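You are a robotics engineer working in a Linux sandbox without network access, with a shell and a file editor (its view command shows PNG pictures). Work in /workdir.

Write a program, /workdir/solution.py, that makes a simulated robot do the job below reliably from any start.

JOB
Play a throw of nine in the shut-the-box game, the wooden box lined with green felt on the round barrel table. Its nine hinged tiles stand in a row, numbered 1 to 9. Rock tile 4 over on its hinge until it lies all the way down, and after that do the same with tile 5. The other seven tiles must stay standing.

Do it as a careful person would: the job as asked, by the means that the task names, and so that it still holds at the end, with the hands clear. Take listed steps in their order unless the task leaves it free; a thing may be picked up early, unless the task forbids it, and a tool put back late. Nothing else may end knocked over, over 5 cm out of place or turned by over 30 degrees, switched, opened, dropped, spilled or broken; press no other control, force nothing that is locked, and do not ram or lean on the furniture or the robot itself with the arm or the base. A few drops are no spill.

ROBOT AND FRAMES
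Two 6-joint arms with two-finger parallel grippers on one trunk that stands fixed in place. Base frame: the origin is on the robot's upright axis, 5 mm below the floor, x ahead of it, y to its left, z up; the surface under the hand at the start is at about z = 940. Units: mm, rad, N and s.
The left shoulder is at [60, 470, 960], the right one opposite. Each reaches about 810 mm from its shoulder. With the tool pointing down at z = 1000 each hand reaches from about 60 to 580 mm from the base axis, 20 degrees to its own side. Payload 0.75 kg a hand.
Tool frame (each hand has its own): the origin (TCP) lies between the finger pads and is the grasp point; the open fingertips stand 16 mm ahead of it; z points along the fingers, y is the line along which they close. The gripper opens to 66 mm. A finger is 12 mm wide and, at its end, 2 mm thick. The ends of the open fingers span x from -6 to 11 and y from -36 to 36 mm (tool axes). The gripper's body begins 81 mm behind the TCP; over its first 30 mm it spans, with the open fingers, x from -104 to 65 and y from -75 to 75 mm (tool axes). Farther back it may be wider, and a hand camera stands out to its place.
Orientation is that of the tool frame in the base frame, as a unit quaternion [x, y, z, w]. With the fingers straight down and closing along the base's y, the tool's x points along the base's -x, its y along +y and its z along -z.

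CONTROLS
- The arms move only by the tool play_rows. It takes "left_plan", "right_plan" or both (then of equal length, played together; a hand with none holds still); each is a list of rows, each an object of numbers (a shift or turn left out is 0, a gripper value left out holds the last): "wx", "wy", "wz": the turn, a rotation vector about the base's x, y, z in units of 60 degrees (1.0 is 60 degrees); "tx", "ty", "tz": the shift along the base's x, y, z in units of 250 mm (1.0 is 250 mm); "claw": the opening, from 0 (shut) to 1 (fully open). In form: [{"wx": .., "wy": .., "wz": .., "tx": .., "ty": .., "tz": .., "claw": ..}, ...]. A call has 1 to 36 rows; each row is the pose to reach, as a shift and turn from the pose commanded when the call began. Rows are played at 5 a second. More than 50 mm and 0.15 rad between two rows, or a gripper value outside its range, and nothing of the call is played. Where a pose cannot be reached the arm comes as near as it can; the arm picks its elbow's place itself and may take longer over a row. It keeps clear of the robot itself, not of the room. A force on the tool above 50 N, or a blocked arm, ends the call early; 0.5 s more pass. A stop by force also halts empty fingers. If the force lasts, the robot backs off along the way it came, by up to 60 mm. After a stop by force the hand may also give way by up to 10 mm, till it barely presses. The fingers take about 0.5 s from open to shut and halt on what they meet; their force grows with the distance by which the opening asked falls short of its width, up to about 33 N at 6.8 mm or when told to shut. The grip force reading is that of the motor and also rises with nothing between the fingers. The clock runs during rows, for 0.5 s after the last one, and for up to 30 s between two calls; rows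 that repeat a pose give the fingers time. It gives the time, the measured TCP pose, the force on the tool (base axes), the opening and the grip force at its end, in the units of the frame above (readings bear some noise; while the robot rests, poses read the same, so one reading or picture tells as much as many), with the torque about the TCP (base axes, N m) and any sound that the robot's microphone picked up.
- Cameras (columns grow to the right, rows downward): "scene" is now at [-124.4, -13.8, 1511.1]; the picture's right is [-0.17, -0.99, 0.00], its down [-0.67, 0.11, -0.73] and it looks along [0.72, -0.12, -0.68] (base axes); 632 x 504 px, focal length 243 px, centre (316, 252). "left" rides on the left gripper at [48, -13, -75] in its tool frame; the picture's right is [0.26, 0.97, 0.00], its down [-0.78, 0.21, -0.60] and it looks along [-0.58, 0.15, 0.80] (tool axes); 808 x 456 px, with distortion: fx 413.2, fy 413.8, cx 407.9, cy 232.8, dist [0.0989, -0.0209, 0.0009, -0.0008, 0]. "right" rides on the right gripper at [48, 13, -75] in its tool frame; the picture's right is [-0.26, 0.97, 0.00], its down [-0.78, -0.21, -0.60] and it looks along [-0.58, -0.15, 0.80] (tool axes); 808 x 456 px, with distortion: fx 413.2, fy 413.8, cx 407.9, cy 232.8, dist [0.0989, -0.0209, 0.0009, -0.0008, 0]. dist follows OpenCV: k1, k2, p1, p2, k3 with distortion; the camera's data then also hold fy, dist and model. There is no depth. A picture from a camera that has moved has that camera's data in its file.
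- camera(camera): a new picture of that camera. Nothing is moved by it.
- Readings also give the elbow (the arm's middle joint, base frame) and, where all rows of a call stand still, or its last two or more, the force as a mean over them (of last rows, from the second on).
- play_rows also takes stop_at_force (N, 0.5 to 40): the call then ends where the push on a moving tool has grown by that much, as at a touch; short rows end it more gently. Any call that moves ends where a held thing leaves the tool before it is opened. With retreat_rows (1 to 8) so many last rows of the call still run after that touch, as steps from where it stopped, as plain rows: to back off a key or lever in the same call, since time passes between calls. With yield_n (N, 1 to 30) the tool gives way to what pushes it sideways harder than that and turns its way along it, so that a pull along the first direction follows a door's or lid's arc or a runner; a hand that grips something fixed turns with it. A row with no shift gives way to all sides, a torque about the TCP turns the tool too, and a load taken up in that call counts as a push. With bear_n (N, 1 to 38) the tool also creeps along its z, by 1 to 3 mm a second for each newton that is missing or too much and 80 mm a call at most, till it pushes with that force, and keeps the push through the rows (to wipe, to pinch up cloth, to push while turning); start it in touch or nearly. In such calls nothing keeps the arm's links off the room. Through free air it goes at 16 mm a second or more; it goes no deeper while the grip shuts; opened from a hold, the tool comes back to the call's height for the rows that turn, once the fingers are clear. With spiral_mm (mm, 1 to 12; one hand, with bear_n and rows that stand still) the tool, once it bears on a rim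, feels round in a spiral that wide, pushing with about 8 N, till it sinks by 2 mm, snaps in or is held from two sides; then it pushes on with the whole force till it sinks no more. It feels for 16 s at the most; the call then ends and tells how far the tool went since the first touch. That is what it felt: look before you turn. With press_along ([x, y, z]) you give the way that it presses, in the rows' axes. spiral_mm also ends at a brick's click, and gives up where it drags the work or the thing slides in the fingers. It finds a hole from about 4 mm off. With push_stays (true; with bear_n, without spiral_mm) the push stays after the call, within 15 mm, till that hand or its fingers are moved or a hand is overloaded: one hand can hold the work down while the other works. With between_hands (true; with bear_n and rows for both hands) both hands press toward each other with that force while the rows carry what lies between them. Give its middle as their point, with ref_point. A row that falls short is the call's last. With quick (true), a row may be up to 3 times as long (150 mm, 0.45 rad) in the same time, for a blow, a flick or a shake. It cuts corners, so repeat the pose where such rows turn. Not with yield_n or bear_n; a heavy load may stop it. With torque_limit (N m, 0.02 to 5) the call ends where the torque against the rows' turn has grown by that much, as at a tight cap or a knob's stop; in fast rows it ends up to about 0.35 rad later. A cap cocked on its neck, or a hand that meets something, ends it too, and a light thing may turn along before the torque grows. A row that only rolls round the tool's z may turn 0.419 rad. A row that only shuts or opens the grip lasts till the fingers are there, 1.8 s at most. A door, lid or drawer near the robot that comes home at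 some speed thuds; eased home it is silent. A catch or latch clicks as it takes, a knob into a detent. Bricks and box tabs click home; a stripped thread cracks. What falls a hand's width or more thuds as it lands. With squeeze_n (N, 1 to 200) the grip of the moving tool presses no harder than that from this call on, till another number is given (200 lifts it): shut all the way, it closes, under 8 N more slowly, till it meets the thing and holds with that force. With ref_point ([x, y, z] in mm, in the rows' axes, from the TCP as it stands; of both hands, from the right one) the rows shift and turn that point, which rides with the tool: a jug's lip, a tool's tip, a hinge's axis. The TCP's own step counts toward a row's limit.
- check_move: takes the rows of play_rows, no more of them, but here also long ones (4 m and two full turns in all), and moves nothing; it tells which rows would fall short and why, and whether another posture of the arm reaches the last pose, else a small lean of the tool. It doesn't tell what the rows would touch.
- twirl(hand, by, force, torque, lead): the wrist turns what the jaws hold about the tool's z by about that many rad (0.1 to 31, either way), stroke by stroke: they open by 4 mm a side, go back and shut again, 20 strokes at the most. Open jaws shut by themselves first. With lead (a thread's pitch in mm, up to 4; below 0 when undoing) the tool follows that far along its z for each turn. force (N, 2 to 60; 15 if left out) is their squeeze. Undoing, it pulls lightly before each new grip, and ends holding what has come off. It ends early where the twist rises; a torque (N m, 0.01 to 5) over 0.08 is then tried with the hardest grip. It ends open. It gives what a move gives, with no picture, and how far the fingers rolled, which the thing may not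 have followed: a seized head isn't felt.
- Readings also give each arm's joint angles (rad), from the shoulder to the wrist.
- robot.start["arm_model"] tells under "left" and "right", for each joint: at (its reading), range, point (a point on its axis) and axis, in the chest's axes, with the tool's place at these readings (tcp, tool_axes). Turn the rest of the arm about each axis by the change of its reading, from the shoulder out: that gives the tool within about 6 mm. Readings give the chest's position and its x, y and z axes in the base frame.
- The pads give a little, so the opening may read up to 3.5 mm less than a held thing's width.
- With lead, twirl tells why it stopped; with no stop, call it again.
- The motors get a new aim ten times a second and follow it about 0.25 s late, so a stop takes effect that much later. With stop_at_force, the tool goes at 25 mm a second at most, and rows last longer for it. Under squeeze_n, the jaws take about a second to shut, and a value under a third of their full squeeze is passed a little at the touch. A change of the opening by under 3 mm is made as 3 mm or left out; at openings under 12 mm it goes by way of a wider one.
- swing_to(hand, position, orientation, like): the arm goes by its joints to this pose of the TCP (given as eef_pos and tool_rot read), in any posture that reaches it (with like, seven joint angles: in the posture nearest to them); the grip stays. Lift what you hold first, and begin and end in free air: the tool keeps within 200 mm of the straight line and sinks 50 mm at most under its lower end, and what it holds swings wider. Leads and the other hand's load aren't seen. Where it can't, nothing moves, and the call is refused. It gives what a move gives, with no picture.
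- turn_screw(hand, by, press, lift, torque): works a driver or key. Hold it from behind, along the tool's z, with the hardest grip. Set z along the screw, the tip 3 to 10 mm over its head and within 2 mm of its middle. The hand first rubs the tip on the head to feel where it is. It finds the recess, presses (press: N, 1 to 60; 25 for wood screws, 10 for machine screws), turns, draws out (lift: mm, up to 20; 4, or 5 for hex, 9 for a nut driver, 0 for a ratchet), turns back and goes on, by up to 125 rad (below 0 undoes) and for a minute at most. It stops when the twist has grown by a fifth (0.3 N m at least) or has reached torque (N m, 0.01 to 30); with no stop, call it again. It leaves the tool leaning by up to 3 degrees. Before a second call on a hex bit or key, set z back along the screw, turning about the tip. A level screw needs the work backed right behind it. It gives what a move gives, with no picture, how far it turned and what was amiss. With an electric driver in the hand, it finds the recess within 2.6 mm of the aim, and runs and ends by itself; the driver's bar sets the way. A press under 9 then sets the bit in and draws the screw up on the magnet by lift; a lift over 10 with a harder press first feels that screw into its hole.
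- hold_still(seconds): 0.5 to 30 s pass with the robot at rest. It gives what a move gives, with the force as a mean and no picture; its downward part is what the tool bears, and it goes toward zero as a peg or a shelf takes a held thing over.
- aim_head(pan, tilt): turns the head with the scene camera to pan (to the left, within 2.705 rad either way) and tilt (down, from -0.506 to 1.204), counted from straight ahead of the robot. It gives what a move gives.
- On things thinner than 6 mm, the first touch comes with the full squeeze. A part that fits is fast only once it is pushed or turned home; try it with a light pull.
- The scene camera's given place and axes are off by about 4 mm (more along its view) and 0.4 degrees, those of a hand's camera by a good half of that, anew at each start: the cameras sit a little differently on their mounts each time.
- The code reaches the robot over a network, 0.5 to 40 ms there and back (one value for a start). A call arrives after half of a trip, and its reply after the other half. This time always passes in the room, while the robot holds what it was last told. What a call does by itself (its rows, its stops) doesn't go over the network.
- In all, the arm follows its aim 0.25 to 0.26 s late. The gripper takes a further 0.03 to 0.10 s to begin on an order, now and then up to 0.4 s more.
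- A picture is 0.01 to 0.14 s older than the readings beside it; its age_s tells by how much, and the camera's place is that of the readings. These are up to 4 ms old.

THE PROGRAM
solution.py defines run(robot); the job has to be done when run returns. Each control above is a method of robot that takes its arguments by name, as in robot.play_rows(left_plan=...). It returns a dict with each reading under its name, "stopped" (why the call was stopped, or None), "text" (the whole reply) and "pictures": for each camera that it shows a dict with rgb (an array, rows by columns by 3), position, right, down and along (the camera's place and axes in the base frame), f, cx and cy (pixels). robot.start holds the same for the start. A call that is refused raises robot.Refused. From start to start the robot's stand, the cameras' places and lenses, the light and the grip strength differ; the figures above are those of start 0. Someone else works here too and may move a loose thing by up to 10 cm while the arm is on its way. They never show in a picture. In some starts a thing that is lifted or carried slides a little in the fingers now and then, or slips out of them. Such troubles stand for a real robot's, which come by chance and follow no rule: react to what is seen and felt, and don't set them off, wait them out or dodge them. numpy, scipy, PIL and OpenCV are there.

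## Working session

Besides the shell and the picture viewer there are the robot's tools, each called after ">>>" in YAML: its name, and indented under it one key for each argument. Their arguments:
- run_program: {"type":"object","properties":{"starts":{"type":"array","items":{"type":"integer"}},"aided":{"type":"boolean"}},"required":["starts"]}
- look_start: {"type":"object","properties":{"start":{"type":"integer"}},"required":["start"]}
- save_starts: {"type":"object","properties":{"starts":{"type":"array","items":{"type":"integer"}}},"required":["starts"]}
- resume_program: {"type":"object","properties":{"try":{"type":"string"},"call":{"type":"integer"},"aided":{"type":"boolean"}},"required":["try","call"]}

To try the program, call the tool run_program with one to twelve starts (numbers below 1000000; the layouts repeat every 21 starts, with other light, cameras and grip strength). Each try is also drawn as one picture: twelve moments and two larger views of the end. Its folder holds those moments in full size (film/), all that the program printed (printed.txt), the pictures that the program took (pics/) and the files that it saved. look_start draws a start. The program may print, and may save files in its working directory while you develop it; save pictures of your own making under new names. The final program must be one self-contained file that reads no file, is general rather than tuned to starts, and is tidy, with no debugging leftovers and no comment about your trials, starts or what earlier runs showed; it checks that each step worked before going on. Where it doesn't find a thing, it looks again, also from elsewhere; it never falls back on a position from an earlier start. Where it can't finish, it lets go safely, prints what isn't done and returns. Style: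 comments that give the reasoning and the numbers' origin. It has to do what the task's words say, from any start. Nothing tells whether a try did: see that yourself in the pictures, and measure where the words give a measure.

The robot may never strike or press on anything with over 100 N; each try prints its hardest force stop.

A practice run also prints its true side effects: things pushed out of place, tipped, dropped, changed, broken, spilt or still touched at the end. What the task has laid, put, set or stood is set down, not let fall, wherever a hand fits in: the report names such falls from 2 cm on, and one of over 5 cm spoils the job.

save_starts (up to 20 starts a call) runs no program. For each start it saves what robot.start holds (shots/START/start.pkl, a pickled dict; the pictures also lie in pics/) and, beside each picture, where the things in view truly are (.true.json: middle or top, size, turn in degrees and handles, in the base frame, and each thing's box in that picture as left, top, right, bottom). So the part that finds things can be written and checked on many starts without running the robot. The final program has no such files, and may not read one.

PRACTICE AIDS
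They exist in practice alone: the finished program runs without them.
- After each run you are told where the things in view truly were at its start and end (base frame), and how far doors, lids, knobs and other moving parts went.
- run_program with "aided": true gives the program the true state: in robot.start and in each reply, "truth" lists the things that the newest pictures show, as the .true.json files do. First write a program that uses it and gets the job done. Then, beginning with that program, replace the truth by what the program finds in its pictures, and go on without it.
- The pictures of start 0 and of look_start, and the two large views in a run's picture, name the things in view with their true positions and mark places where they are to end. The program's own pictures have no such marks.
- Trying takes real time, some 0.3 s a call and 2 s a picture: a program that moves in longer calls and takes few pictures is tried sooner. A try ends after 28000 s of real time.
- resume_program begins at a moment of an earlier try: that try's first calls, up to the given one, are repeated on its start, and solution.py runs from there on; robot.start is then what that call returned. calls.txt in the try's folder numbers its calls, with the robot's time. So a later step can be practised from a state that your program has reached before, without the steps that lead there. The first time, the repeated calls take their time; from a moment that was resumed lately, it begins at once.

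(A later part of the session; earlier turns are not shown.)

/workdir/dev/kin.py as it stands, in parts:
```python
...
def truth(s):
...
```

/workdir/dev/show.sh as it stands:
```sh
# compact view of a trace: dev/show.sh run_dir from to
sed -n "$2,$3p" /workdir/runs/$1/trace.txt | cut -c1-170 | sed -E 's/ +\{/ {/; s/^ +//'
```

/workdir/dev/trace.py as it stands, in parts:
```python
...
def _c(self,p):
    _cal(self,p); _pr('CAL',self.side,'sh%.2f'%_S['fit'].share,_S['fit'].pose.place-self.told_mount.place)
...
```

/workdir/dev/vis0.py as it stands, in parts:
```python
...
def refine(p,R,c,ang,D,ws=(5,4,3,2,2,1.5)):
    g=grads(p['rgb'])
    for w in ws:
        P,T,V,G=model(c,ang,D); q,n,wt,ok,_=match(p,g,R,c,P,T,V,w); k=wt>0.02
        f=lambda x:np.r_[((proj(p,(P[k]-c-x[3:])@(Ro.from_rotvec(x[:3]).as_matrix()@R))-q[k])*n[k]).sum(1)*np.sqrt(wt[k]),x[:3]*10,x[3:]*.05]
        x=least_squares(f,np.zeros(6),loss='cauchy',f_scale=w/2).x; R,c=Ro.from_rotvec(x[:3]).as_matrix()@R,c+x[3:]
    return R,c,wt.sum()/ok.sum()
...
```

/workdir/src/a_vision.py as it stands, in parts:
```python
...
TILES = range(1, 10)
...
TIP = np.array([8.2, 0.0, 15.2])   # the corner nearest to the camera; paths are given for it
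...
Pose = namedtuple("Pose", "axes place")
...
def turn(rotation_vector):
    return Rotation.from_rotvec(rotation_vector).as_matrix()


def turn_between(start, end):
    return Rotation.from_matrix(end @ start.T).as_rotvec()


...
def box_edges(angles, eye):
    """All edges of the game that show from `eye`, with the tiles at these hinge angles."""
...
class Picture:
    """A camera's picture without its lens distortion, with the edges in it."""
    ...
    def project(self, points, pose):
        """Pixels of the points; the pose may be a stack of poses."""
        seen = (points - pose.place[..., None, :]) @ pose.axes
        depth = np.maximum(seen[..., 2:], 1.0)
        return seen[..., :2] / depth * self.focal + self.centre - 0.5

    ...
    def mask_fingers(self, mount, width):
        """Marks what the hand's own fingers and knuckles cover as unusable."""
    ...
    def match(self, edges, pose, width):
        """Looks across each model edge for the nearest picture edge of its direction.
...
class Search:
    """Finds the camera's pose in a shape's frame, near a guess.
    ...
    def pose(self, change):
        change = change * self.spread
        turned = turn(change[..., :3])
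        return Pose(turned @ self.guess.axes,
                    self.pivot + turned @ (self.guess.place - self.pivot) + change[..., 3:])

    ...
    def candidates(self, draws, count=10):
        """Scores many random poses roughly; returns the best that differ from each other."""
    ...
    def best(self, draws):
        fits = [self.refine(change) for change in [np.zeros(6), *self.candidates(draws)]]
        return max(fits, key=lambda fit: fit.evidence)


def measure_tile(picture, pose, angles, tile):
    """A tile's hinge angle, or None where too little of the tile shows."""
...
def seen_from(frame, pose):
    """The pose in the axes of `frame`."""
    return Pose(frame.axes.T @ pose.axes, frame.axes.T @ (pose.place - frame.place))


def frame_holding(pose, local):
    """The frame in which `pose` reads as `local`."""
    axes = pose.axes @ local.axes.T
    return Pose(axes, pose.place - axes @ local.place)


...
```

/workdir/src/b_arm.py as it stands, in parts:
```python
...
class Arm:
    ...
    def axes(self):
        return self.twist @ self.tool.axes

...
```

```bash
cd /workdir; f(){ sh dev/show.sh $1 $2 $3 | sed -E 's/4: 105.0, //; s/ OK ev[0-9]+//; s/ 9[0-9][0-9] y/ y/; s/ \{\} / /' | cut -c1-130; echo; }; f 014_start0 152 172; f 014_start0 222 247; f 014_start5 82 96; f 014_start5 322 340
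```

```text
142 l d[0 -3 -3] tip[-4.5 38.1 48.2] F[-10 19 2] | r d[0 -0 -0] F[-25 -21 23] {5: 69.8}(511 -34 y-6)
LOOK 38 l sh0.58 doff[-0.0 -0.3 -0.1] tw[1 1 -1] tip[-4.5 37.8 48.1] {5: 69.8}(511 -34 y-6)
144 l d[-1 -3 -6] tip[-4.3 34.2 43.7] F[-12 21 1] | r d[-0 1 0] F[-24 -21 24] {5: 79.8}(512 -34 y-6)
145 l d[1 -2 -4] tip[-4.4 31.2 40.3] F[-16 24 -0] | r d[0 -0 -0] F[-23 -20 23] {5: 87.6}(512 -34 y-6)
LOOK 39 l sh0.59 doff[1.8 -2.0 -2.0] tw[1 1 -0] tip[-2.7 29.0 38.4] {5: 87.6}(512 -34 y-6)
147 l d[2 -0 -5] tip[-3.0 26.2 34.9] F[-15 22 1] | r d[1 -1 -0] F[-23 -20 24] {5: 94.7}(512 -34 y-6)
148 l d[1 -1 -4] tip[-3.3 22.9 32.3] F[-6 13 6] | r d[0 -0 -0] F[-22 -19 24] {5: 99.6}(512 -34 y-6)
LOOK 40 l sh0.58 doff[-1.2 0.9 0.5] tw[1 1 -1] tip[-4.5 23.8 33.3] {5: 99.6}(512 -34 y-6)
150 l d[2 1 -4] tip[-4.0 21.4 32.0] F[7 -3 14] | r d[0 -0 -0] F[-11 -7 30] {5: 101.4}(512 -34 y-6)
151 l d[2 2 -5] tip[-4.3 21.0 30.2] F[10 -6 14] | r d[0 -0 -0] F[-17 -12 28] {5: 104.3}(512 -34 y-6)
LOOK 41 l sh0.58 doff[-0.3 -0.1 0.4] tw[1 1 -1] tip[-4.6 21.1 30.8] {5: 104.3}(512 -34 y-6)
153 l d[2 2 -5] tip[-4.6 20.9 30.0] F[-15 16 4] | r d[0 -0 0] F[-16 -12 27] {5: 105.0}(512 -34 y-6)
154 l d[2 3 -9] tip[-4.5 20.8 29.9] F[-17 17 8] | r d[-0 -0 0] F[-16 -12 27] {5: 105.0}(512 -34 y-6)
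LOOK 42 l sh0.58 doff[0.3 -0.3 -0.4] tw[1 1 0] tip[-4.4 20.5 29.6] {5: 105.0}(512 -34 y-6)
156 l d[2 3 -9] tip[-4.1 20.4 29.3] F[-9 9 17] | r d[-0 0 0] F[-16 -12 28] {5: 105.0}(512 -34 y-6)
157 l d[2 3 -9] tip[-4.3 20.5 29.3] F[-21 16 14] | r d[-0 0 0] F[-16 -13 29] {5: 105.0}(512 -34 y-6)
LOOK 43 l sh0.58 doff[-1.2 2.3 2.1] tw[1 1 -1] tip[-5.8 22.8 31.5] {5: 105.0}(512 -34 y-6)
159 l d[3 1 -8] tip[-5.5 22.7 31.3] F[-12 10 22] | r d[0 -0 -0] F[-13 -11 27] {5: 105.0}(512 -34 y-6)
160 l d[2 1 -8] tip[-5.0 22.7 31.2] F[-20 16 24] | r d[0 -0 -0] F[-13 -11 26] {5: 105.0}(512 -34 y-6)
LOOK 44 l sh0.58 doff[0.6 -1.6 -0.9] tw[1 1 -1] tip[-4.5 21.4 30.5] {5: 105.0}(512 -34 y-6)
162 l d[2 2 -9] tip[-1.0 22.6 31.3] F[8 -6 3] | r d[0 -0 -0] F[-1 -2 3] stopped in row 3 (left hand): the force on the tool passed

LOOK 52 l sh0.63 doff[0.1 -0.3 0.1] tw[0 1 -0] tip[-2.2 101.8 50.7] {5: 105.0}(514 -30 y-5)
207 l d[-0 -4 0] tip[-2.1 97.5 51.1] F[-20 16 -7] | r d[-0 -0 -0] F[-12 -9 31] {5: 105.0}(514 -30 y-5)
208 l d[-0 -4 -0] tip[-2.1 92.9 51.7] F[-20 16 -7] | r d[-0 -0 -0] F[-7 1 40] {5: 105.0}(514 -30 y-5)
LOOK 53 l sh0.63 doff[0.1 -0.0 0.5] tw[0 1 -0] tip[-2.8 92.9 52.4] {5: 105.0}(514 -30 y-5)
210 l d[-0 -4 0] tip[-3.9 90.5 51.0] F[-18 16 -5] | r d[-0 -0 -0] F[-8 -2 36] {5: 105.0}(514 -30 y-5)
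211 l d[-0 -4 -0] tip[-3.0 84.8 51.7] F[-20 16 -8] | r d[-0 -0 -0] F[-9 -1 35] {5: 105.0}(514 -30 y-5)
LOOK 54 l sh0.64 doff[-0.0 0.3 -0.1] tw[0 1 -0] tip[-2.8 84.9 51.9] {5: 105.0}(514 -30 y-5)
213 l d[-0 -3 2] tip[-2.6 82.5 53.7] F[-21 17 -7] | r d[-0 -0 -0] F[-8 -3 36] {5: 105.0}(514 -30 y-5)
214 l d[-0 -4 2] tip[-2.6 78.1 55.2] F[-9 8 -2] | r d[0 -0 -0] F[-11 -6 33] {5: 105.0}(514 -30 y-5)
LOOK 55 l sh0.63 doff[-0.2 0.1 0.1] tw[0 1 0] tip[-3.0 78.2 55.5] {5: 105.0}(514 -30 y-5)
216 l d[-0 -4 0] tip[-3.1 75.0 55.5] F[-20 17 -8] | r d[0 -0 -0] F[-20 -16 28] {5: 105.0}(515 -30 y-5)
217 l d[-0 -4 0] tip[-2.1 71.0 54.7] F[-20 17 -7] | r d[0 0 0] F[-19 -16 28] {5: 105.0}(515 -30 y-5)
LOOK 56 l sh0.63 doff[-0.1 0.2 0.7] tw[1 1 0] tip[-2.3 71.3 55.5] {5: 105.0}(515 -30 y-5)
219 l d[-0 -4 -0] tip[-2.2 67.9 55.5] F[-22 18 -8] | r d[0 0 0] F[-20 -14 27] {5: 105.0}(515 -29 y-5)
220 l d[-0 -4 0] tip[-3.4 62.6 55.7] F[-20 18 -8] | r d[0 0 0] F[-19 -16 27] {5: 105.0}(515 -29 y-5)
LOOK 57 l sh0.63 doff[-1.6 1.5 2.2] tw[1 1 0] tip[-4.6 64.1 58.3] {5: 105.0}(515 -29 y-5)
222 l d[1 -4 -2] tip[-3.0 60.2 55.8] F[-21 19 -8] | r d[0 0 0] F[-24 -22 23] {5: 105.0}(515 -29 y-5)
223 l d[-0 -4 -0] tip[-3.4 56.5 56.4] F[-11 10 -2] | r d[0 -0 0] F[-24 -21 23] {5: 105.0}(515 -29 y-5)
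LOOK 58 l sh0.60 doff[3.6 -2.5 -3.1] tw[1 1 -0] tip[0.2 53.8 53.5] {5: 105.0}(515 -29 y-5)
225 l d[-1 -4 0] tip[0.5 48.7 54.5] F[-1 2 2] | r d[-0 0 0] F[-22 -21 24] {5: 105.0}(515 -29 y-5)
226 l d[-1 -4 -0] tip[-0.6 44.6 53.0] F[-21 20 -9] | r d[0 0 0] F[-21 -21 23] {5: 105.0}(515 -29 y-5)
LOOK 59 l sh0.61 doff[3.0 0.1 -0.5] tw[1 1 -0] tip[2.6 44.3 52.7] {5: 105.0}(515 -29 y-5)
228 l d[-3 -3 -2] tip[-0.4 41.0 50.4] F[-20 19 -7] | r d[0 0 0] F[-20 -18 25] {5: 105.0}(515 -29 y-5)
229 l d[-0 -3 -2] tip[0.7 36.9 52.2] F[7 -6 8] | r d[0 0 0] F[-19 -17 25] {5: 105.0}(515 -29 y-5)
LOOK 60 l sh0.63 doff[-13.0 1.7 1.9] tw[1 1 -0] tip[-12.4 38.5 54.0] {5: 105.0}(515 -29 y-5)
231 l d[2 -2 5] tip[-11.9 36.9 53.4] F[-23 20 -8] | r d[2 1 40] F[-2 1 9] {5: 105.0}(515 -29 y-5)

75 l d[-1 -0 -4] tip[-33.8 24.2 31.3] F[15 -9 9] | r d[-0 -0 -0] F[-5 -6 26] {4: 101.9}(518 -43 y-4)
76 l d[0 -0 -4] tip[-33.9 23.6 28.9] F[17 -12 15] | r d[-0 -0 -0] F[1 1 26] {4: 105.0}(518 -43 y-4)
LOOK 20 l sh0.64 doff[-1.0 -1.4 -2.2] tw[-2 1 -1] tip[-35.1 22.0 26.5] {4: 105.0}(518 -43 y-4)
78 l d[1 1 -4] tip[-34.8 22.5 26.9] F[-12 20 -1] | r d[-0 -0 -0] F[-0 2 29] {4: 105.0}(518 -43 y-4)
79 l d[1 1 -8] tip[-34.8 22.5 26.8] F[-13 19 4] | r d[-0 -0 -0] F[5 5 29] {4: 105.0}(518 -43 y-4)
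LOOK 21 l sh0.64 doff[1.6 1.5 2.5] tw[-2 2 -1] tip[-33.6 23.7 29.0] {4: 105.0}(518 -43 y-4)
81 l d[0 0 -7] tip[-33.1 23.8 29.3] F[14 -9 24] | r d[-0 -0 -0] F[7 8 30] {4: 105.0}(518 -43 y-4)
82 l d[0 -0 -7] tip[-33.2 23.9 29.3] F[11 -6 26] | r d[-0 -0 -0] F[-8 -11 19] {4: 105.0}(518 -43 y-4)
LOOK 22 l sh0.63 doff[0.2 0.4 0.4] tw[-1 2 -1] tip[-33.3 24.0 29.5] {4: 105.0}(518 -43 y-4)
84 l d[-0 -0 -7] tip[-33.1 24.3 29.7] F[11 -6 32] | r d[-0 -0 0] F[6 7 25] {4: 105.0}(518 -43 y-4)
85 l d[0 -1 -7] tip[-33.0 24.4 29.7] F[-22 32 17] | r d[-0 -0 0] F[5 6 27] {4: 105.0}(518 -43 y-4)
LOOK 23 l sh0.65 doff[0.5 -0.2 -0.5] tw[-2 2 -1] tip[-32.8 23.7 28.9] {4: 105.0}(518 -43 y-4)
87 l d[-0 -0 -8] tip[-31.9 23.5 29.1] F[4 2 37] | r d[-0 -0 0] F[7 6 28] {4: 105.0}(518 -44 y-4)
88 l d[-0 -0 -7] tip[-31.9 23.9 29.1] F[-14 22 32] | r d[-1 -0 0] F[5 5 27] {4: 105.0}(518 -44 y-4)
LOOK 24 l sh0.60 doff[-0.2 0.3 1.2] tw[-1 2 -2] tip[-32.7 24.3 29.9] {4: 105.0}(518 -44 y-4)

300 l d[0 -4 2] tip[-3.9 78.6 53.4] F[-17 20 -2] | r d[0 -0 0] F[-5 0 32] {5: 14.4}(524 -37 y-5)
LOOK 80 l sh0.55 doff[2.0 -3.0 -4.7] tw[-2 1 0] tip[-2.7 75.4 48.7] {5: 14.4}(524 -37 y-5)
302 l d[0 -4 3] tip[-1.0 74.5 49.7] F[-22 24 -5] | r d[-0 -0 -0] F[-19 -16 22] {5: 16.8}(524 -37 y-5)
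303 l d[-4 -5 2] tip[-1.2 73.6 49.7] F[-7 13 1] | r d[-1 1 0] F[-18 -17 23] {5: 18.5}(524 -37 y-5)
LOOK 81 l sh0.55 doff[-1.9 1.6 2.9] tw[-1 1 0] tip[-3.3 74.8 52.5] {5: 18.5}(524 -37 y-5)
305 l d[-3 -4 -1] tip[-2.0 70.0 46.2] F[17 -6 8] | r d[-1 1 0] F[-0 0 32] {5: 28.7}(524 -37 y-5)
306 l d[0 -4 4] tip[-4.0 64.8 58.3] F[-17 22 -5] | r d[-1 -0 -0] F[3 4 34] {5: 33.3}(524 -37 y-5)
LOOK 82 l sh0.55 doff[-2.8 -0.4 -0.2] tw[-1 1 0] tip[-7.0 64.1 57.8] {5: 33.3}(524 -37 y-5)
308 l d[3 -4 -5] tip[-4.3 59.1 55.9] F[-16 21 -3] | r d[-1 -0 -0] F[-5 -4 29] {5: 41.7}(524 -37 y-5)
309 l d[1 -4 -2] tip[-3.4 55.7 54.8] F[-16 22 -3] | r d[-1 -0 -0] F[-0 2 34] {5: 47.2}(525 -37 y-5)
LOOK 83 l sh0.55 doff[-4.3 -0.1 1.4] tw[0 1 -0] tip[-8.0 55.3 55.9] {5: 47.2}(525 -37 y-5)
311 l d[4 -4 -3] tip[-7.9 50.2 53.6] F[-19 21 -1] | r d[-0 -0 -0] F[1 3 31] {5: 56.2}(525 -37 y-5)
312 l d[4 -4 -1] tip[-5.1 43.9 51.2] F[-22 23 -4] | r d[-1 -0 -0] F[10 9 36] {5: 65.0}(525 -37 y-5)
LOOK 84 l sh0.54 doff[9.6 -0.9 -4.7] tw[-1 1 0] tip[4.3 42.7 46.5] {5: 65.0}(525 -37 y-5)
314 l d[-3 -3 -3] tip[4.8 41.3 46.0] F[-22 24 -4] | r d[-0 -1 -0] F[10 11 36] {5: 68.1}(525 -37 y-5)
315 l d[7 7 5] tip[4.8 41.2 46.4] F[-22 21 -6] | r d[11 1 40] F[-3 -1 7] {5: 68.5}(525 -37 y-5)
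316 l d[-2 2 55] tip[6.9 38.9 74.2] F[23 -20 5] {5: 68.5}(525 -37 y-5)
317 l d[-2 2 26] tip[6.3 38.9 101.6] F[20 -19 5] {5: 68.5}(525 -37 y-5)
== survey left [5]
```

```bash
cd /workdir; ls runs/014_start0/pics | head -6; cat > dev/ov.py <<'EOF'
import sys,glob,pickle,json
import numpy as np, cv2
exec(open('/workdir/src/a_vision.py').read())
def load(run,i,_c={}):
    if run not in _c: _c[run]=pickle.load(open(f'/workdir/runs/{run}/log.pkl','rb'))
    e=_c[run][i]
    if (run,'idx') not in _c:
        _c[run,'idx']=[(f,np.array(json.load(open(f[:-4]+'.json'))['position'])) for f in sorted(glob.glob(f'/workdir/runs/{run}/pics/*.png'))]
    f=min(_c[run,'idx'],key=lambda x:np.linalg.norm(x[1]-e['shot']['position']))[0]
    rgb=cv2.imread(f)[...,::-1]
    p=Picture(dict(e['shot'],rgb=rgb)); p.mask_fingers(Pose(*e['mount']),e['width'])
    return e,p
def draw(p,pose,angles):
    im=np.clip(np.exp(p.shade)-20,0,255).astype(np.uint8)[...,::-1].copy()
    ed=box_edges(angles,pose.place); px=p.project(ed.points,pose); *_,w,v=p.match(ed,pose,1.5)
    for q,a,b in zip(px,w,v):
        if b: cv2.circle(im,tuple(np.rint(q).astype(int)),1,(0,255,0) if a>.4 else (0,0,255),-1)
    return im
if __name__=='__main__':
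    ims=[]
    for a in sys.argv[1:]:
        run,i=a.split(':'); e,p=load(run,int(i)); ims.append(draw(p,Pose(*e['fit']),e['angles']))
    if len(ims)%2: ims.append(ims[0]*0)
    cv2.imwrite('/workdir/dev/ov.png',np.vstack([np.hstack(ims[k:k+2]) for k in range(0,len(ims),2)]))
EOF
grep -n "LOOK.* l .*{4: 99.5}" runs/014_start5/trace.txt | cut -c1-120; python3 dev/ov.py 014_start0:60 014_start5:84 014_start5:80 014_start5:72
```

```text
000_left.json
000_left.png
000_right.json
000_right.png
000_scene.json
000_scene.png
293:LOOK 72 l OK ev174 sh0.61 doff[-12.1 -0.4 6.0] tw[-0 1 -1] tip[-130.0 115.7 125.9] {4: 99.5} {4: 105.0}(523 -42 945 
```

View /workdir/dev/ov.png

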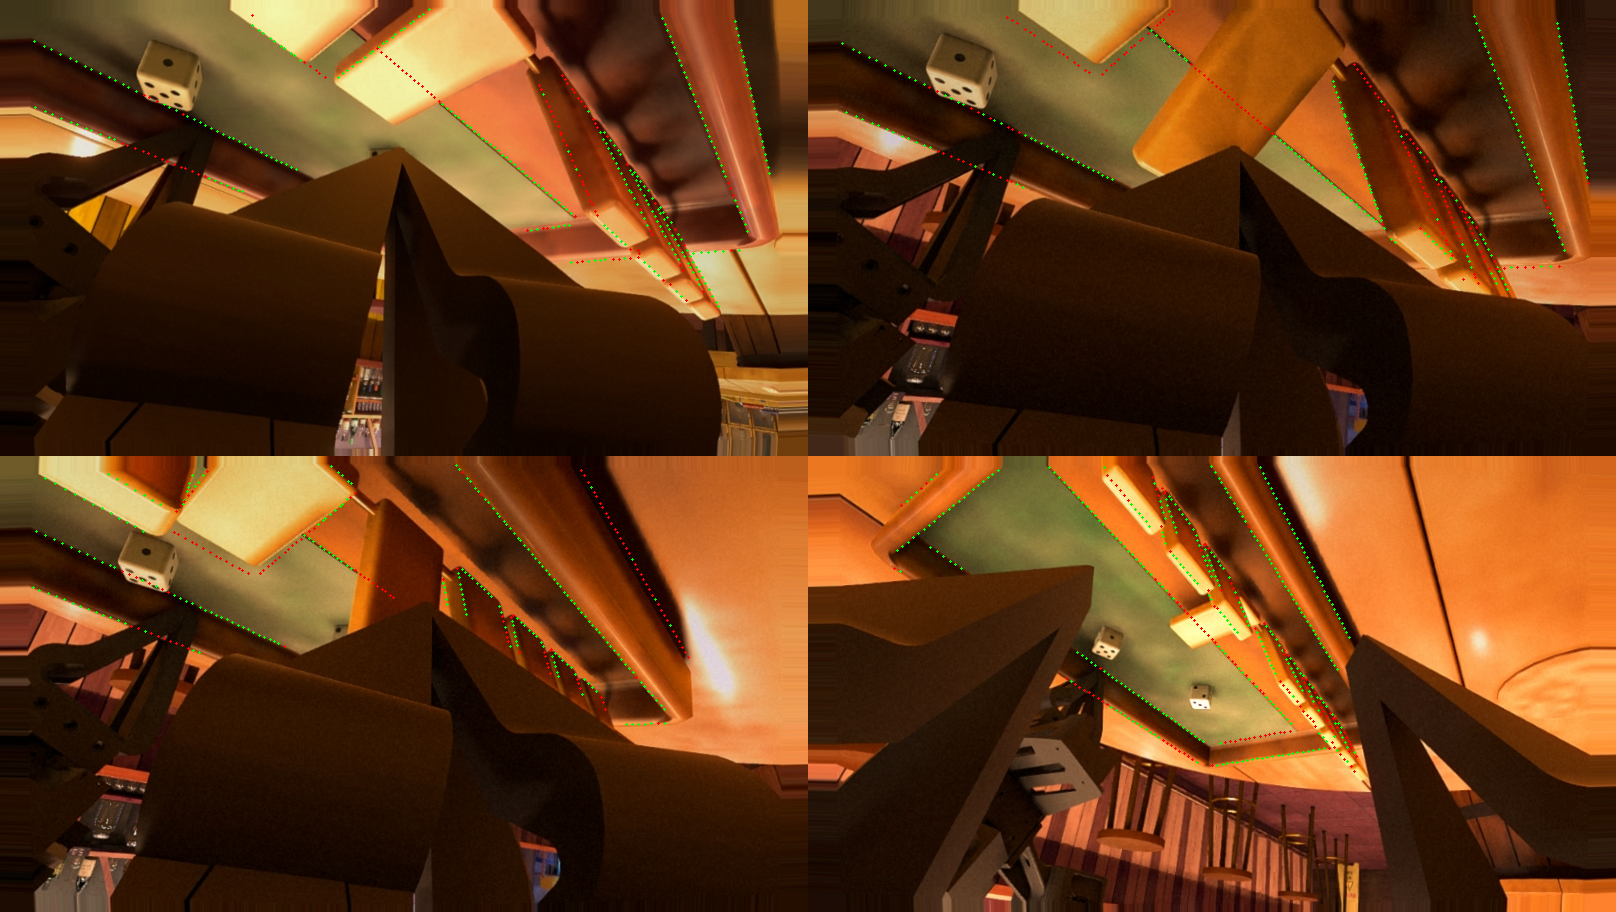

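```bash
cd /workdir; cat > dev/t_view.py <<'EOF'
exec(open('/workdir/dev/ov.py').read().split("if __name__")[0])
import time
rng=np.random.default_rng(1); ims=[]
for run in ('014_start0','014_start5','014_start7','014_start16'):
    log=pickle.load(open(f'/workdir/runs/{run}/log.pkl','rb')); n=0
    for i,e in enumerate(log):
        if e['side']=='left' and e['width']>60 and e['tip'][1]>145 and n<4:
            n+=1; e,p=load(run,i); truth={k:round(v,1) for k,v in e['truth'].items() if k in(4,5)}
            ang={**dict.fromkeys(TILES,0.0),**truth}
            ref=Search(p,lambda eye:box_edges(ang,eye),Pose(*e['fit']),e['tip'],[1.2]*3+[4]*3).best(4000)
            part={k:v for k,v in ang.items() if k!=(5 if truth[5]>5 else 4)}
            out=[]
            for _ in range(4):
                T=turn(np.radians(rng.normal(size=3)*2.5)); s=rng.normal(size=3)*9
                g=Pose(T@ref.pose.axes,e['tip']+T@(ref.pose.place-e['tip'])+s)
                f=Search(p,lambda eye:box_edges(part,eye),g,e['tip']+s,[3]*3+[12]*3).best(20000)
                loc=ref.pose.axes.T@(e['tip']-ref.pose.place)
                out.append('%.0f(%s,%s)'%(np.linalg.norm(f.pose.place+f.pose.axes@loc-e['tip']),measure_tile(p,f.pose,part,4),measure_tile(p,f.pose,part,5)))
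            alias=[Search(p,lambda eye:box_edges(part,eye),Pose(ref.pose.axes,ref.pose.place+[d,0,0]),e['tip'],[1.2]*3+[4]*3).refine(np.zeros(6)).evidence for d in(-34,0,34)]
            print(run,i,e['tip'].round(),truth,'sh%.2f'%ref.share,np.round(alias),*out)
            if truth[4]>100 and len(ims)<2 and (truth[5]>100)==(len(ims)==1): ims.append(draw(p,ref.pose,ang))
cv2.imwrite('/workdir/dev/ov.png',np.hstack(ims))
EOF
time python3 dev/t_view.py
```

```text
014_start0 4 [-73. 157.  90.] {4: -0.0, 5: -0.0} sh0.73 [207. 249. 235.] 1(0.0,0.0) 1(0.0,0.0) 0(0.0,-0.5) 1(0.0,0.0)
014_start0 25 [-43. 160.  87.] {4: 105.0, 5: -0.0} sh0.71 [204. 245. 200.] 0(104.5,-0.5) 0(106.0,-0.5) 0(106.0,0.0) 0(106.0,-0.5)
014_start0 49 [-42. 157.  98.] {4: 105.0, 5: 105.0} sh0.72 [173. 233. 151.] 0(105.0,105.0) 0(104.5,105.0) 0(105.0,105.0) 1(104.0,104.5)
014_start0 62 [-43. 158.  94.] {4: 105.0, 5: 105.0} sh0.72 [188. 234. 162.] 0(106.0,105.0) 0(106.0,104.5) 0(105.5,105.0) 0(105.0,105.0)
014_start5 4 [-72. 156.  87.] {4: -0.0, 5: -0.0} sh0.72 [199. 251. 228.] 0(0.0,0.0) 1(0.0,0.0) 0(0.0,0.0) 0(0.0,-0.5)
014_start5 29 [-73. 156.  97.] {4: 105.0, 5: -0.0} sh0.69 [160. 249. 186.] 0(104.5,0.0) 0(104.5,0.0) 0(104.5,0.0) 0(104.5,0.0)
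014_start5 53 [-75. 153.  98.] {4: 105.0, 5: -0.0} sh0.70 [165. 241. 180.] 0(105.0,0.0) 0(105.0,0.0) 0(105.0,-0.5) 0(105.0,0.0)
014_start5 73 [-44. 159.  99.] {4: 105.0, 5: -0.0} sh0.72 [189. 247. 185.] 0(106.0,0.0) 0(106.0,0.0) 0(105.5,0.0) 0(106.0,-0.5)
014_start7 4 [-72. 156.  93.] {4: -0.0, 5: -0.0} sh0.73 [211. 248. 228.] 0(0.0,0.0) 2(0.0,0.0) 1(0.0,0.0) 1(0.0,0.0)
014_start7 25 [-47. 159. 100.] {4: 105.0, 5: -0.0} sh0.72 [182. 235. 180.] 0(103.5,-0.5) 0(105.5,0.0) 0(103.5,0.0) 1(105.0,0.0)
014_start7 48 [-42. 155.  91.] {4: 105.0, 5: 105.0} sh0.71 [163. 222. 141.] 0(105.0,105.0) 0(105.0,104.5) 0(105.5,104.5) 1(105.0,104.5)
014_start16 4 [-72. 157.  90.] {4: -0.0, 5: -0.0} sh0.74 [210. 262. 237.] 0(0.0,0.0) 1(0.0,0.0) 0(0.0,0.0) 0(0.0,0.0)
014_start16 25 [-42. 159.  89.] {4: 105.0, 5: -0.0} sh0.75 [211. 267. 191.] 0(106.0,0.0) 0(106.0,0.0) 0(105.0,0.0) 1(106.0,0.0)
real	1m16.068s
user	1m16.083s
sys	0m0.224s
```

View /workdir/dev/ov.png

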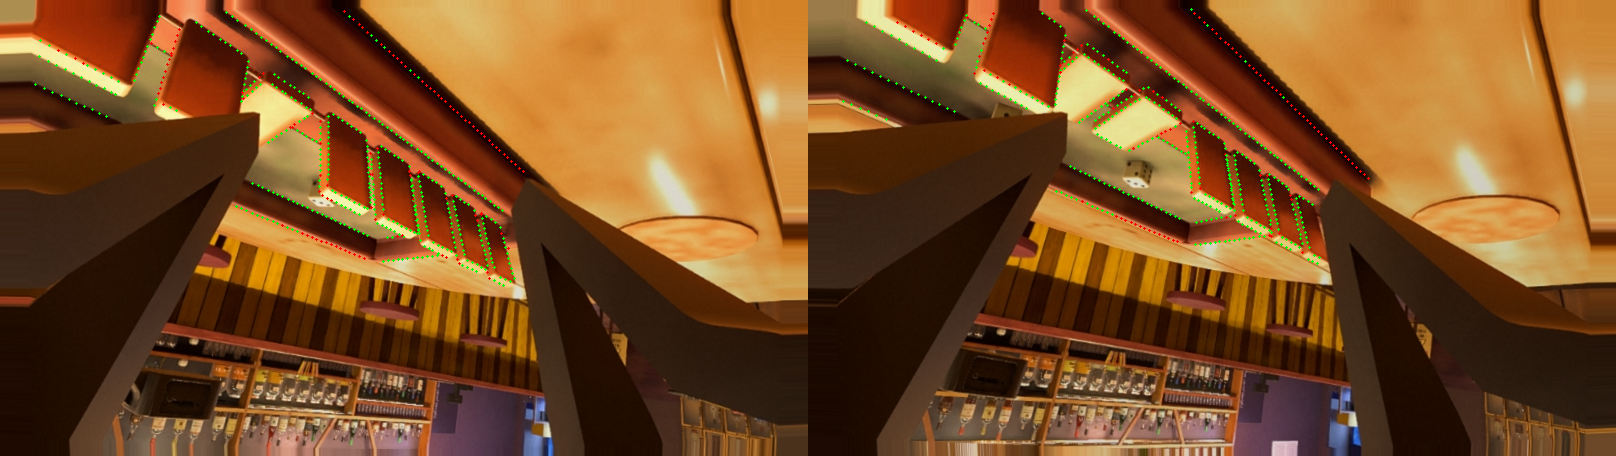

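```bash
cd /workdir; cat > dev/t_track.py <<'EOF'
exec(open('/workdir/dev/ov.py').read().split("if __name__")[0])
np.set_printoptions(precision=1,suppress=True,linewidth=200)
def tipof(pose,mount):
    t=frame_holding(pose,mount); return t.place+t.axes@TIP
V={'A.5/1.5':([.5]*3+[1.5]*3,1000),'B.3/1':([.3]*3+[1.]*3,1000),'C ref.5/1.5':([.5]*3+[1.5]*3,0),'D ref 1/3':([1.]*3+[3]*3,0)}
for run in sys.argv[1:]:
    log=pickle.load(open(f'/workdir/runs/{run}/log.pkl','rb'))
    seqs=[];cur=[]
    for i,e in enumerate(log):
        if e['side']=='left' and e['width']<10 and e['tip'][1]<110: cur.append(i)
        elif cur: seqs.append(cur);cur=[]
    for seq in (seqs[:2]+seqs[-2:] if len(seqs)>4 else seqs):
        state={k:Pose(*log[seq[0]]['fit']) for k in [*V,'none']}; err={k:[] for k in state}; sh={k:[] for k in V}; refp=Pose(*log[seq[0]]['fit'])
        for i in seq[1:]:
            e,p=load(run,i); m=Pose(*e['mount']); M=seen_from(Pose(*log[i-1]['fit']),Pose(*e['guess']))
            step=lambda s:Pose(s.axes@M.axes,s.place+s.axes@M.place)
            ang={**dict.fromkeys(TILES,0.0),**{k:v for k,v in e['truth'].items() if k in(4,5)}}
            part={k:v for k,v in ang.items() if k in e['angles']}
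            g=step(refp); refp=Search(p,lambda eye:box_edges(ang,eye),g,tipof(g,m),[.8]*3+[2.5]*3).best(2000).pose
            state['none']=step(state['none'])
            for k,(sp,n) in V.items():
                g=step(state[k]); s=Search(p,lambda eye:box_edges(part,eye),g,tipof(g,m),sp)
                f=s.best(n) if n else s.refine(np.zeros(6)); state[k]=f.pose; sh[k].append(f.share)
            for k in state: err[k].append(tipof(state[k],m)-tipof(refp,m))
        print(run,seq[0],'tile',set(TILES)-set(e['angles']),*['| %s %s %s'%(k,np.abs(err[k]).max(0),'%.2f'%min(sh[k]) if k in sh else '') for k in state],flush=True)
EOF
(python3 dev/t_track.py 014_start0 014_start16 > /tmp/a.txt & python3 dev/t_track.py 014_start5 014_start7 > /tmp/b.txt; wait); cat /tmp/a.txt /tmp/b.txt
```

```text
014_start0 6 tile {4} | A.5/1.5 [1.1 3.5 3.8] 0.57 | B.3/1 [2.4 2.6 2.4] 0.55 | C ref.5/1.5 [1.6 3.6 3.4] 0.51 | D ref 1/3 [2.8 3.4 3.2] 0.50 | none [5.  2.9 3.7] 
014_start0 27 tile {5} | A.5/1.5 [1.  1.5 1.2] 0.56 | B.3/1 [1.  0.7 0.6] 0.54 | C ref.5/1.5 [1.4 1.1 1. ] 0.55 | D ref 1/3 [1.4 1.1 1. ] 0.55 | none [1.4 1.  2.5] 
014_start0 90 tile {5} | A.5/1.5 [5.1 2.  2.5] 0.59 | B.3/1 [0.9 0.3 1.3] 0.59 | C ref.5/1.5 [0.6 0.3 0.5] 0.54 | D ref 1/3 [0.5 0.5 0.9] 0.56 | none [1.1 0.9 2.6] 
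014_start0 109 tile {5} | A.5/1.5 [4.1 1.8 2.5] 0.58 | B.3/1 [0.8 0.8 1.1] 0.58 | C ref.5/1.5 [1.5 2.  2.5] 0.58 | D ref 1/3 [1.5 2.1 2.7] 0.58 | none [1.7 1.2 5.7] 
014_start16 6 tile {4} | A.5/1.5 [0.6 0.8 2.4] 0.53 | B.3/1 [2.2 0.8 2.3] 0.50 | C ref.5/1.5 [3.4 0.8 2.4] 0.49 | D ref 1/3 [2.1 0.8 2.5] 0.51 | none [2.  1.6 2.4] 
014_start16 27 tile {5} | A.5/1.5 [0.8 1.2 1. ] 0.56 | B.3/1 [0.8 0.8 0.7] 0.55 | C ref.5/1.5 [2.  0.9 0.6] 0.50 | D ref 1/3 [2.2 0.7 0.7] 0.50 | none [3.8 3.4 0.9] 
014_start5 6 tile {4} | A.5/1.5 [3.3 2.1 3.1] 0.54 | B.3/1 [3.2 1.2 2. ] 0.46 | C ref.5/1.5 [5.1 0.6 2.1] 0.45 | D ref 1/3 [14.   0.7  1.9] 0.50 | none [6.4 3.3 4.9] 
014_start5 31 tile {4} | A.5/1.5 [2.9 1.7 2.1] 0.53 | B.3/1 [4.1 1.9 1.8] 0.50 | C ref.5/1.5 [3.9 1.4 1.7] 0.53 | D ref 1/3 [4.3 1.6 2.3] 0.53 | none [6.  2.1 3.5] 
014_start5 75 tile {5} | A.5/1.5 [3.4 1.6 1.8] 0.52 | B.3/1 [0.5 0.5 1.1] 0.49 | C ref.5/1.5 [0.5 1.1 1.4] 0.50 | D ref 1/3 [0.5 1.1 2.8] 0.48 | none [3.  1.3 3.8] 
014_start5 88 tile {5} | A.5/1.5 [2.  2.3 2.2] 0.52 | B.3/1 [2.1 2.4 2.8] 0.51 | C ref.5/1.5 [1.9 2.5 2.4] 0.46 | D ref 1/3 [4.7 2.8 2.3] 0.48 | none [3.3 6.  6.8] 
014_start7 6 tile {4} | A.5/1.5 [2.5 1.6 1.5] 0.54 | B.3/1 [2.1 1.1 1.2] 0.53 | C ref.5/1.5 [6.4 3.3 0.9] 0.45 | D ref 1/3 [6.7 3.3 1.3] 0.48 | none [4.8 3.1 3.2] 
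014_start7 27 tile {5} | A.5/1.5 [1.4 3.  5.4] 0.56 | B.3/1 [1.4 2.7 4.9] 0.49 | C ref.5/1.5 [2.4 2.6 4.7] 0.47 | D ref 1/3 [2.6 2.8 5. ] 0.49 | none [2.8 5.7 4.8] 
014_start7 50 tile {5} | A.5/1.5 [2.5 3.3 5.1] 0.52 | B.3/1 [2.5 3.1 5. ] 0.46 | C ref.5/1.5 [4.1 3.2 5.1] 0.42 | D ref 1/3 [4.5 3.4 5.2] 0.43 | none [4.2 6.6 4.5] 
```

```bash
cd /workdir; python3 - <<'EOF'
s=open('dev/t_track.py').read()
s=s.replace("""V={'A.5/1.5':([.5]*3+[1.5]*3,1000),'B.3/1':([.3]*3+[1.]*3,1000),'C ref.5/1.5':([.5]*3+[1.5]*3,0),'D ref 1/3':([1.]*3+[3]*3,0)}""",
"""V={'A1':([.5]*3+[1.5]*3,1),'A2.5':([.5]*3+[1.5]*3,2.5),'M0':([.4]*3+[1.2]*3,0),'M1':([.4]*3+[1.2]*3,1)}
def best(s,w):
    fits=[s.refine(c) for c in [np.zeros(6),*s.candidates(2000)]]
    def sc(f):
        r=turn_between(s.guess.axes,f.pose.axes); t=f.pose.place-s.pivot-turn(r)@(s.guess.place-s.pivot)
        return f.evidence-w*((np.r_[r,t]/s.spread)**2).sum()
    return max(fits,key=sc)""")
s=s.replace("f=s.best(n) if n else s.refine(np.zeros(6))","f=best(s,n)")
open('dev/t_track2.py','w').write(s)
EOF
(python3 dev/t_track2.py 014_start0 014_start16 > /tmp/a.txt & python3 dev/t_track2.py 014_start5 014_start7 > /tmp/b.txt; wait); cat /tmp/a.txt /tmp/b.txt | sed 's/| none.*//'
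```

```text
014_start0 6 tile {4} | A1 [1.  3.5 3.5] 0.56 | A2.5 [1.3 1.8 1.3] 0.53 | M0 [1.4 1.7 1.3] 0.55 | M1 [2.  1.8 1.3] 0.54 
014_start0 27 tile {5} | A1 [1.3 0.8 0.9] 0.55 | A2.5 [1.5 1.1 1. ] 0.58 | M0 [1.  0.8 0.7] 0.55 | M1 [1.  0.9 0.7] 0.55 
014_start0 90 tile {5} | A1 [0.8 0.4 1.3] 0.59 | A2.5 [0.8 0.4 1.3] 0.59 | M0 [1.3 1.9 1.3] 0.59 | M1 [1.3 1.9 1.3] 0.59 
014_start0 109 tile {5} | A1 [1.1 1.4 1.4] 0.59 | A2.5 [1.1 1.4 1.4] 0.59 | M0 [0.7 1.5 1.2] 0.59 | M1 [0.7 1.5 1.2] 0.59 
014_start16 6 tile {4} | A1 [0.6 0.8 2.4] 0.55 | A2.5 [0.6 0.8 2.4] 0.55 | M0 [1.1 0.8 2.4] 0.51 | M1 [1.1 0.8 2.4] 0.51 
014_start16 27 tile {5} | A1 [0.8 0.8 0.4] 0.58 | A2.5 [0.8 0.8 0.4] 0.58 | M0 [1.2 0.8 0.8] 0.56 | M1 [1.2 0.8 0.8] 0.56 
014_start5 6 tile {4} | A1 [4.7 2.1 3.2] 0.54 | A2.5 [4.9 1.7 2.6] 0.54 | M0 [4.4 0.6 2. ] 0.54 | M1 [4.4 0.6 2. ] 0.54 
014_start5 31 tile {4} | A1 [2.8 2.5 1.8] 0.54 | A2.5 [2.8 2.6 1.9] 0.55 | M0 [2.9 1.8 2. ] 0.52 | M1 [2.9 1.9 2. ] 0.54 
014_start5 75 tile {5} | A1 [1.3 0.9 2.1] 0.52 | A2.5 [1.3 0.9 2.1] 0.52 | M0 [0.3 0.4 0.7] 0.50 | M1 [0.3 0.4 0.7] 0.50 
014_start5 88 tile {5} | A1 [2.  2.8 2.2] 0.53 | A2.5 [1.8 2.3 1.5] 0.53 | M0 [1.9 2.3 1.6] 0.52 | M1 [1.9 2.3 1.6] 0.52 
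014_start7 6 tile {4} | A1 [2.4 1.5 1.2] 0.54 | A2.5 [2.5 0.9 1.2] 0.54 | M0 [2.1 1.4 1.2] 0.54 | M1 [2.1 1.4 1.2] 0.54 
014_start7 27 tile {5} | A1 [1.3 3.  5.2] 0.55 | A2.5 [1.3 3.  5.2] 0.54 | M0 [1.5 2.9 5.7] 0.51 | M1 [1.2 2.6 4.7] 0.47 
014_start7 50 tile {5} | A1 [2.4 3.3 5. ] 0.54 | A2.5 [2.5 3.3 5. ] 0.54 | M0 [2.1 3.2 4.9] 0.51 | M1 [3.8 3.2 5.2] 0.50 
```

```bash
cd /workdir; python3 - <<'EOF'
s=open('dev/t_track2.py').read()
s=s.replace("""V={'A1':([.5]*3+[1.5]*3,1),'A2.5':([.5]*3+[1.5]*3,2.5),'M0':([.4]*3+[1.2]*3,0),'M1':([.4]*3+[1.2]*3,1)}""","""V={'M0':([.4]*3+[1.2]*3,0)}; ims=[]""")
s=s[:s.index("        print(run,seq[0]")]+"""        print(run,seq[0],'M0',tipof(state['M0'],m),'ref',tipof(refp,m),'none',tipof(state['none'],m),'errz',np.round(err['M0'])[:,2].astype(int),flush=True)
        if run=='014_start7' and seq[0]==27: cv2.imwrite('/workdir/dev/ov.png',np.hstack([draw(p,state['M0'],ang),draw(p,refp,ang)]))
"""
open('dev/t_track3.py','w').write(s)
EOF
(python3 dev/t_track3.py 014_start0 014_start16 > /tmp/a.txt & python3 dev/t_track3.py 014_start5 014_start7 > /tmp/b.txt; wait); cat /tmp/a.txt /tmp/b.txt
```

```text
014_start0 6 M0 [-37.1  22.2  26.7] ref [-35.8  21.3  25.7] none [-40.8  24.3  25.6] errz [ 0  0  0  0  0  0  0 -1  0  0 -1  0  0  0 -1  0  1]
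014_start0 27 M0 [-4.4 20.9 29.4] ref [-4.4 21.1 29.5] none [-5.  20.8 27. ] errz [0 0 0 0 0 0 0 0 0 1 0 0 0 0 1 1 0]
014_start0 90 M0 [ 6.8 25.7 32.6] ref [ 5.6 27.5 33.9] none [ 5.5 26.8 31.3] errz [ 0  0  0  0  0 -1  0 -1  0  0 -1]
014_start0 109 M0 [-0.9 22.  28.3] ref [-1.5 23.5 29.2] none [-2.4 23.6 23.4] errz [ 0  0  0  0  0  0  0  0 -1  0  0  0 -1 -1 -1 -1 -1]
014_start16 6 M0 [-34.5  24.2  28.6] ref [-33.4  24.2  28.5] none [-35.1  24.   30.9] errz [ 0  0  0  0  0  0  0  0 -2  0  0  0  1  0  0  0  0]
014_start16 27 M0 [ 1.4 23.6 29.2] ref [ 1.3 24.  29.4] none [ 2.4 20.9 29.5] errz [ 0  0  0  0  0  0  0  0  0  0  0  0  0 -1  0  0  0]
014_start5 6 M0 [-32.3  23.8  29.3] ref [-36.7  24.3  30. ] none [-30.4  27.5  34.9] errz [ 0  0  0  0  0 -2  0  0  1  1  0 -1  0 -1  0  0  0 -1]
014_start5 31 M0 [-30.2  24.9  28.7] ref [-32.9  25.8  29.7] none [-27.1  26.1  32.9] errz [ 0  0  0  0 -2  0 -1  0  0  0 -1 -2 -2 -2 -2  0 -1]
014_start5 75 M0 [ 3.9 42.9 46.9] ref [ 4.1 42.8 46.6] none [ 6.5 43.9 50.4] errz [ 0  0  0  0  0  1 -1  0  0]
014_start5 88 M0 [-0.3 23.2 27.5] ref [-2.2 25.1 29.1] none [ 1.  29.1 34.3] errz [ 0  0  0  0  0 -1  0  0  0  0 -1 -1 -1 -1 -1  0 -1 -2]
014_start7 6 M0 [-34.2  23.3  28.5] ref [-35.4  23.3  28.6] none [-33.1  23.6  25.8] errz [ 0  0 -1  0  0 -1  1  0  0  0  0 -1 -1  0  0  0  0]
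014_start7 27 M0 [-4.2 24.1 28.1] ref [-4.2 24.3 28.4] none [-5.2 30.  28.5] errz [ 5  5  4  5  6  5  4  4  3  1  0  0 -1 -1 -1  0]
014_start7 50 M0 [-3.2 22.2 28. ] ref [-3.  22.5 28.3] none [-5.4 29.1 28.1] errz [5 5 4 4 5 4 4 3 0 0 0 0 0 0 0 0 0]
```

```bash
cd /workdir; grep -E "LOOK (25|26|27|28|29|48|49|50|51) " runs/014_start7/trace.txt | cut -c1-100; cat > dev/t_one.py <<'EOF'
exec(open('/workdir/dev/ov.py').read().split("if __name__")[0])
np.set_printoptions(precision=1,suppress=True,linewidth=200)
def tipof(pose,mount):
    t=frame_holding(pose,mount); return t.place+t.axes@TIP
run,i=sys.argv[1],int(sys.argv[2])
e,p=load(run,i); m=Pose(*e['mount']); ang={**dict.fromkeys(TILES,0.0),**{k:v for k,v in e['truth'].items() if k in(4,5)}}
print(e['angles'])
for A in (e['angles'],ang):
    s=Search(p,lambda eye:box_edges(A,eye),Pose(*e['guess']),e['tip'],e['spread'])
    fits=sorted([s.refine(c) for c in [np.zeros(6),*s.candidates(4000)]],key=lambda f:-f.evidence)
    print(*['%.0f %s'%(f.evidence,tipof(f.pose,m)) for f in fits[:6]])
EOF
python3 dev/t_one.py 014_start7 27;python3 dev/t_one.py 014_start7 28; python3 dev/t_one.py 014_start7 50
```

```text
LOOK 25 l OK ev248 sh0.70 doff[0.3 -4.4 -7.7] tw[2 -1 -2] tip[-46.6 154.4 92.0] {} {4: 105.0}(565 23
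LOOK 26 l OK ev115 sh0.66 doff[0.6 -0.8 -0.9] tw[2 -0 -2] tip[-15.0 123.2 61.5] {} {4: 105.0}(565 23
LOOK 27 l OK ev124 sh0.67 doff[-2.8 4.0 5.9] tw[4 -0 -2] tip[-5.1 106.2 57.5] {} {4: 105.0}(565 23 9
LOOK 28 l OK ev110 sh0.67 doff[2.4 -3.0 -4.9] tw[2 -1 -1] tip[-8.5 99.6 52.6] {} {4: 105.0}(568 27 9
LOOK 29 l OK ev106 sh0.66 doff[-0.0 0.1 0.0] tw[2 -2 -1] tip[-3.2 91.9 53.2] {} {4: 105.0}(568 27 95
LOOK 48 l OK ev234 sh0.67 doff[-2.3 -1.7 -2.0] tw[2 -1 -1] tip[-44.5 152.8 89.6] {} {4: 105.0, 5: 10
LOOK 49 l OK ev115 sh0.64 doff[-0.3 -0.3 -0.0] tw[2 -1 -1] tip[-18.0 126.1 62.0] {} {4: 105.0, 5: 10
LOOK 50 l OK ev127 sh0.65 doff[-2.0 3.5 5.3] tw[4 -1 -1] tip[-1.9 105.5 56.7] {} {4: 105.0, 5: 105.0
LOOK 51 l OK ev94 sh0.62 doff[4.2 -3.9 -5.4] tw[2 -1 -2] tip[-2.9 98.6 51.2] {} {4: 105.0, 5: 105.0}
{1: -0.5, 2: 0.0, 3: 0.0, 5: 0.0, 6: 1.0, 7: 1.5, 8: 0.5, 9: 0.0, 4: 106.0}
123 [ -5.3 106.2  57.3] 122 [ -5.1 106.4  57.5] 116 [ -2.4 101.1  50.5] 116 [ -2.4 101.1  50.5] 110 [ -3.1 102.1  52.3] 84 [ -1.8 100.3  52. ]
128 [ -3.1 101.8  51.2] 127 [ -5.1 106.2  57.5] 126 [ -5.3 105.9  56.9] 121 [ -2.4 101.1  50.5] 113 [ -5.  106.5  57.9] 112 [ -3.1 102.4  52.4]
{1: -0.5, 2: 0.0, 3: 0.0, 6: 1.0, 7: 1.5, 8: 0.5, 9: 0.0, 4: 106.0}
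109 [-8.5 99.5 52.6] 109 [ -9.5 104.1  59.1] 106 [-10.  100.2  53.4] 105 [ -9.5 104.   59.1] 101 [-10.   99.5  52.5] 95 [-10.5 102.8  58.1]
140 [-8.2 99.5 52.5] 127 [ -9.3 102.8  58.1] 126 [-7.2 99.6 53. ] 120 [ -9.1 103.1  58.8] 118 [-10.5 103.7  57.6] 111 [ -9.9 103.3  57.6]
{1: -0.5, 2: 0.0, 3: -0.5, 6: 1.0, 7: 2.0, 8: 1.0, 9: 0.0, 4: 106.0, 5: 106.0}
127 [ -1.9 105.5  56.7] 123 [  0.4 101.8  51.2] 122 [  0.4 101.8  51.2] 116 [ -0.1 102.1  51.6] 115 [  0.3 101.3  51.2] 106 [ -2.6 106.4  56.4]
139 [  0.4 101.9  51.4] 136 [  0.4 101.9  51.4] 135 [  0.4 101.9  51.4] 134 [ -1.9 105.5  56.6] 134 [ -1.7 105.7  56.8] 133 [ -1.9 105.6  56.6]
```

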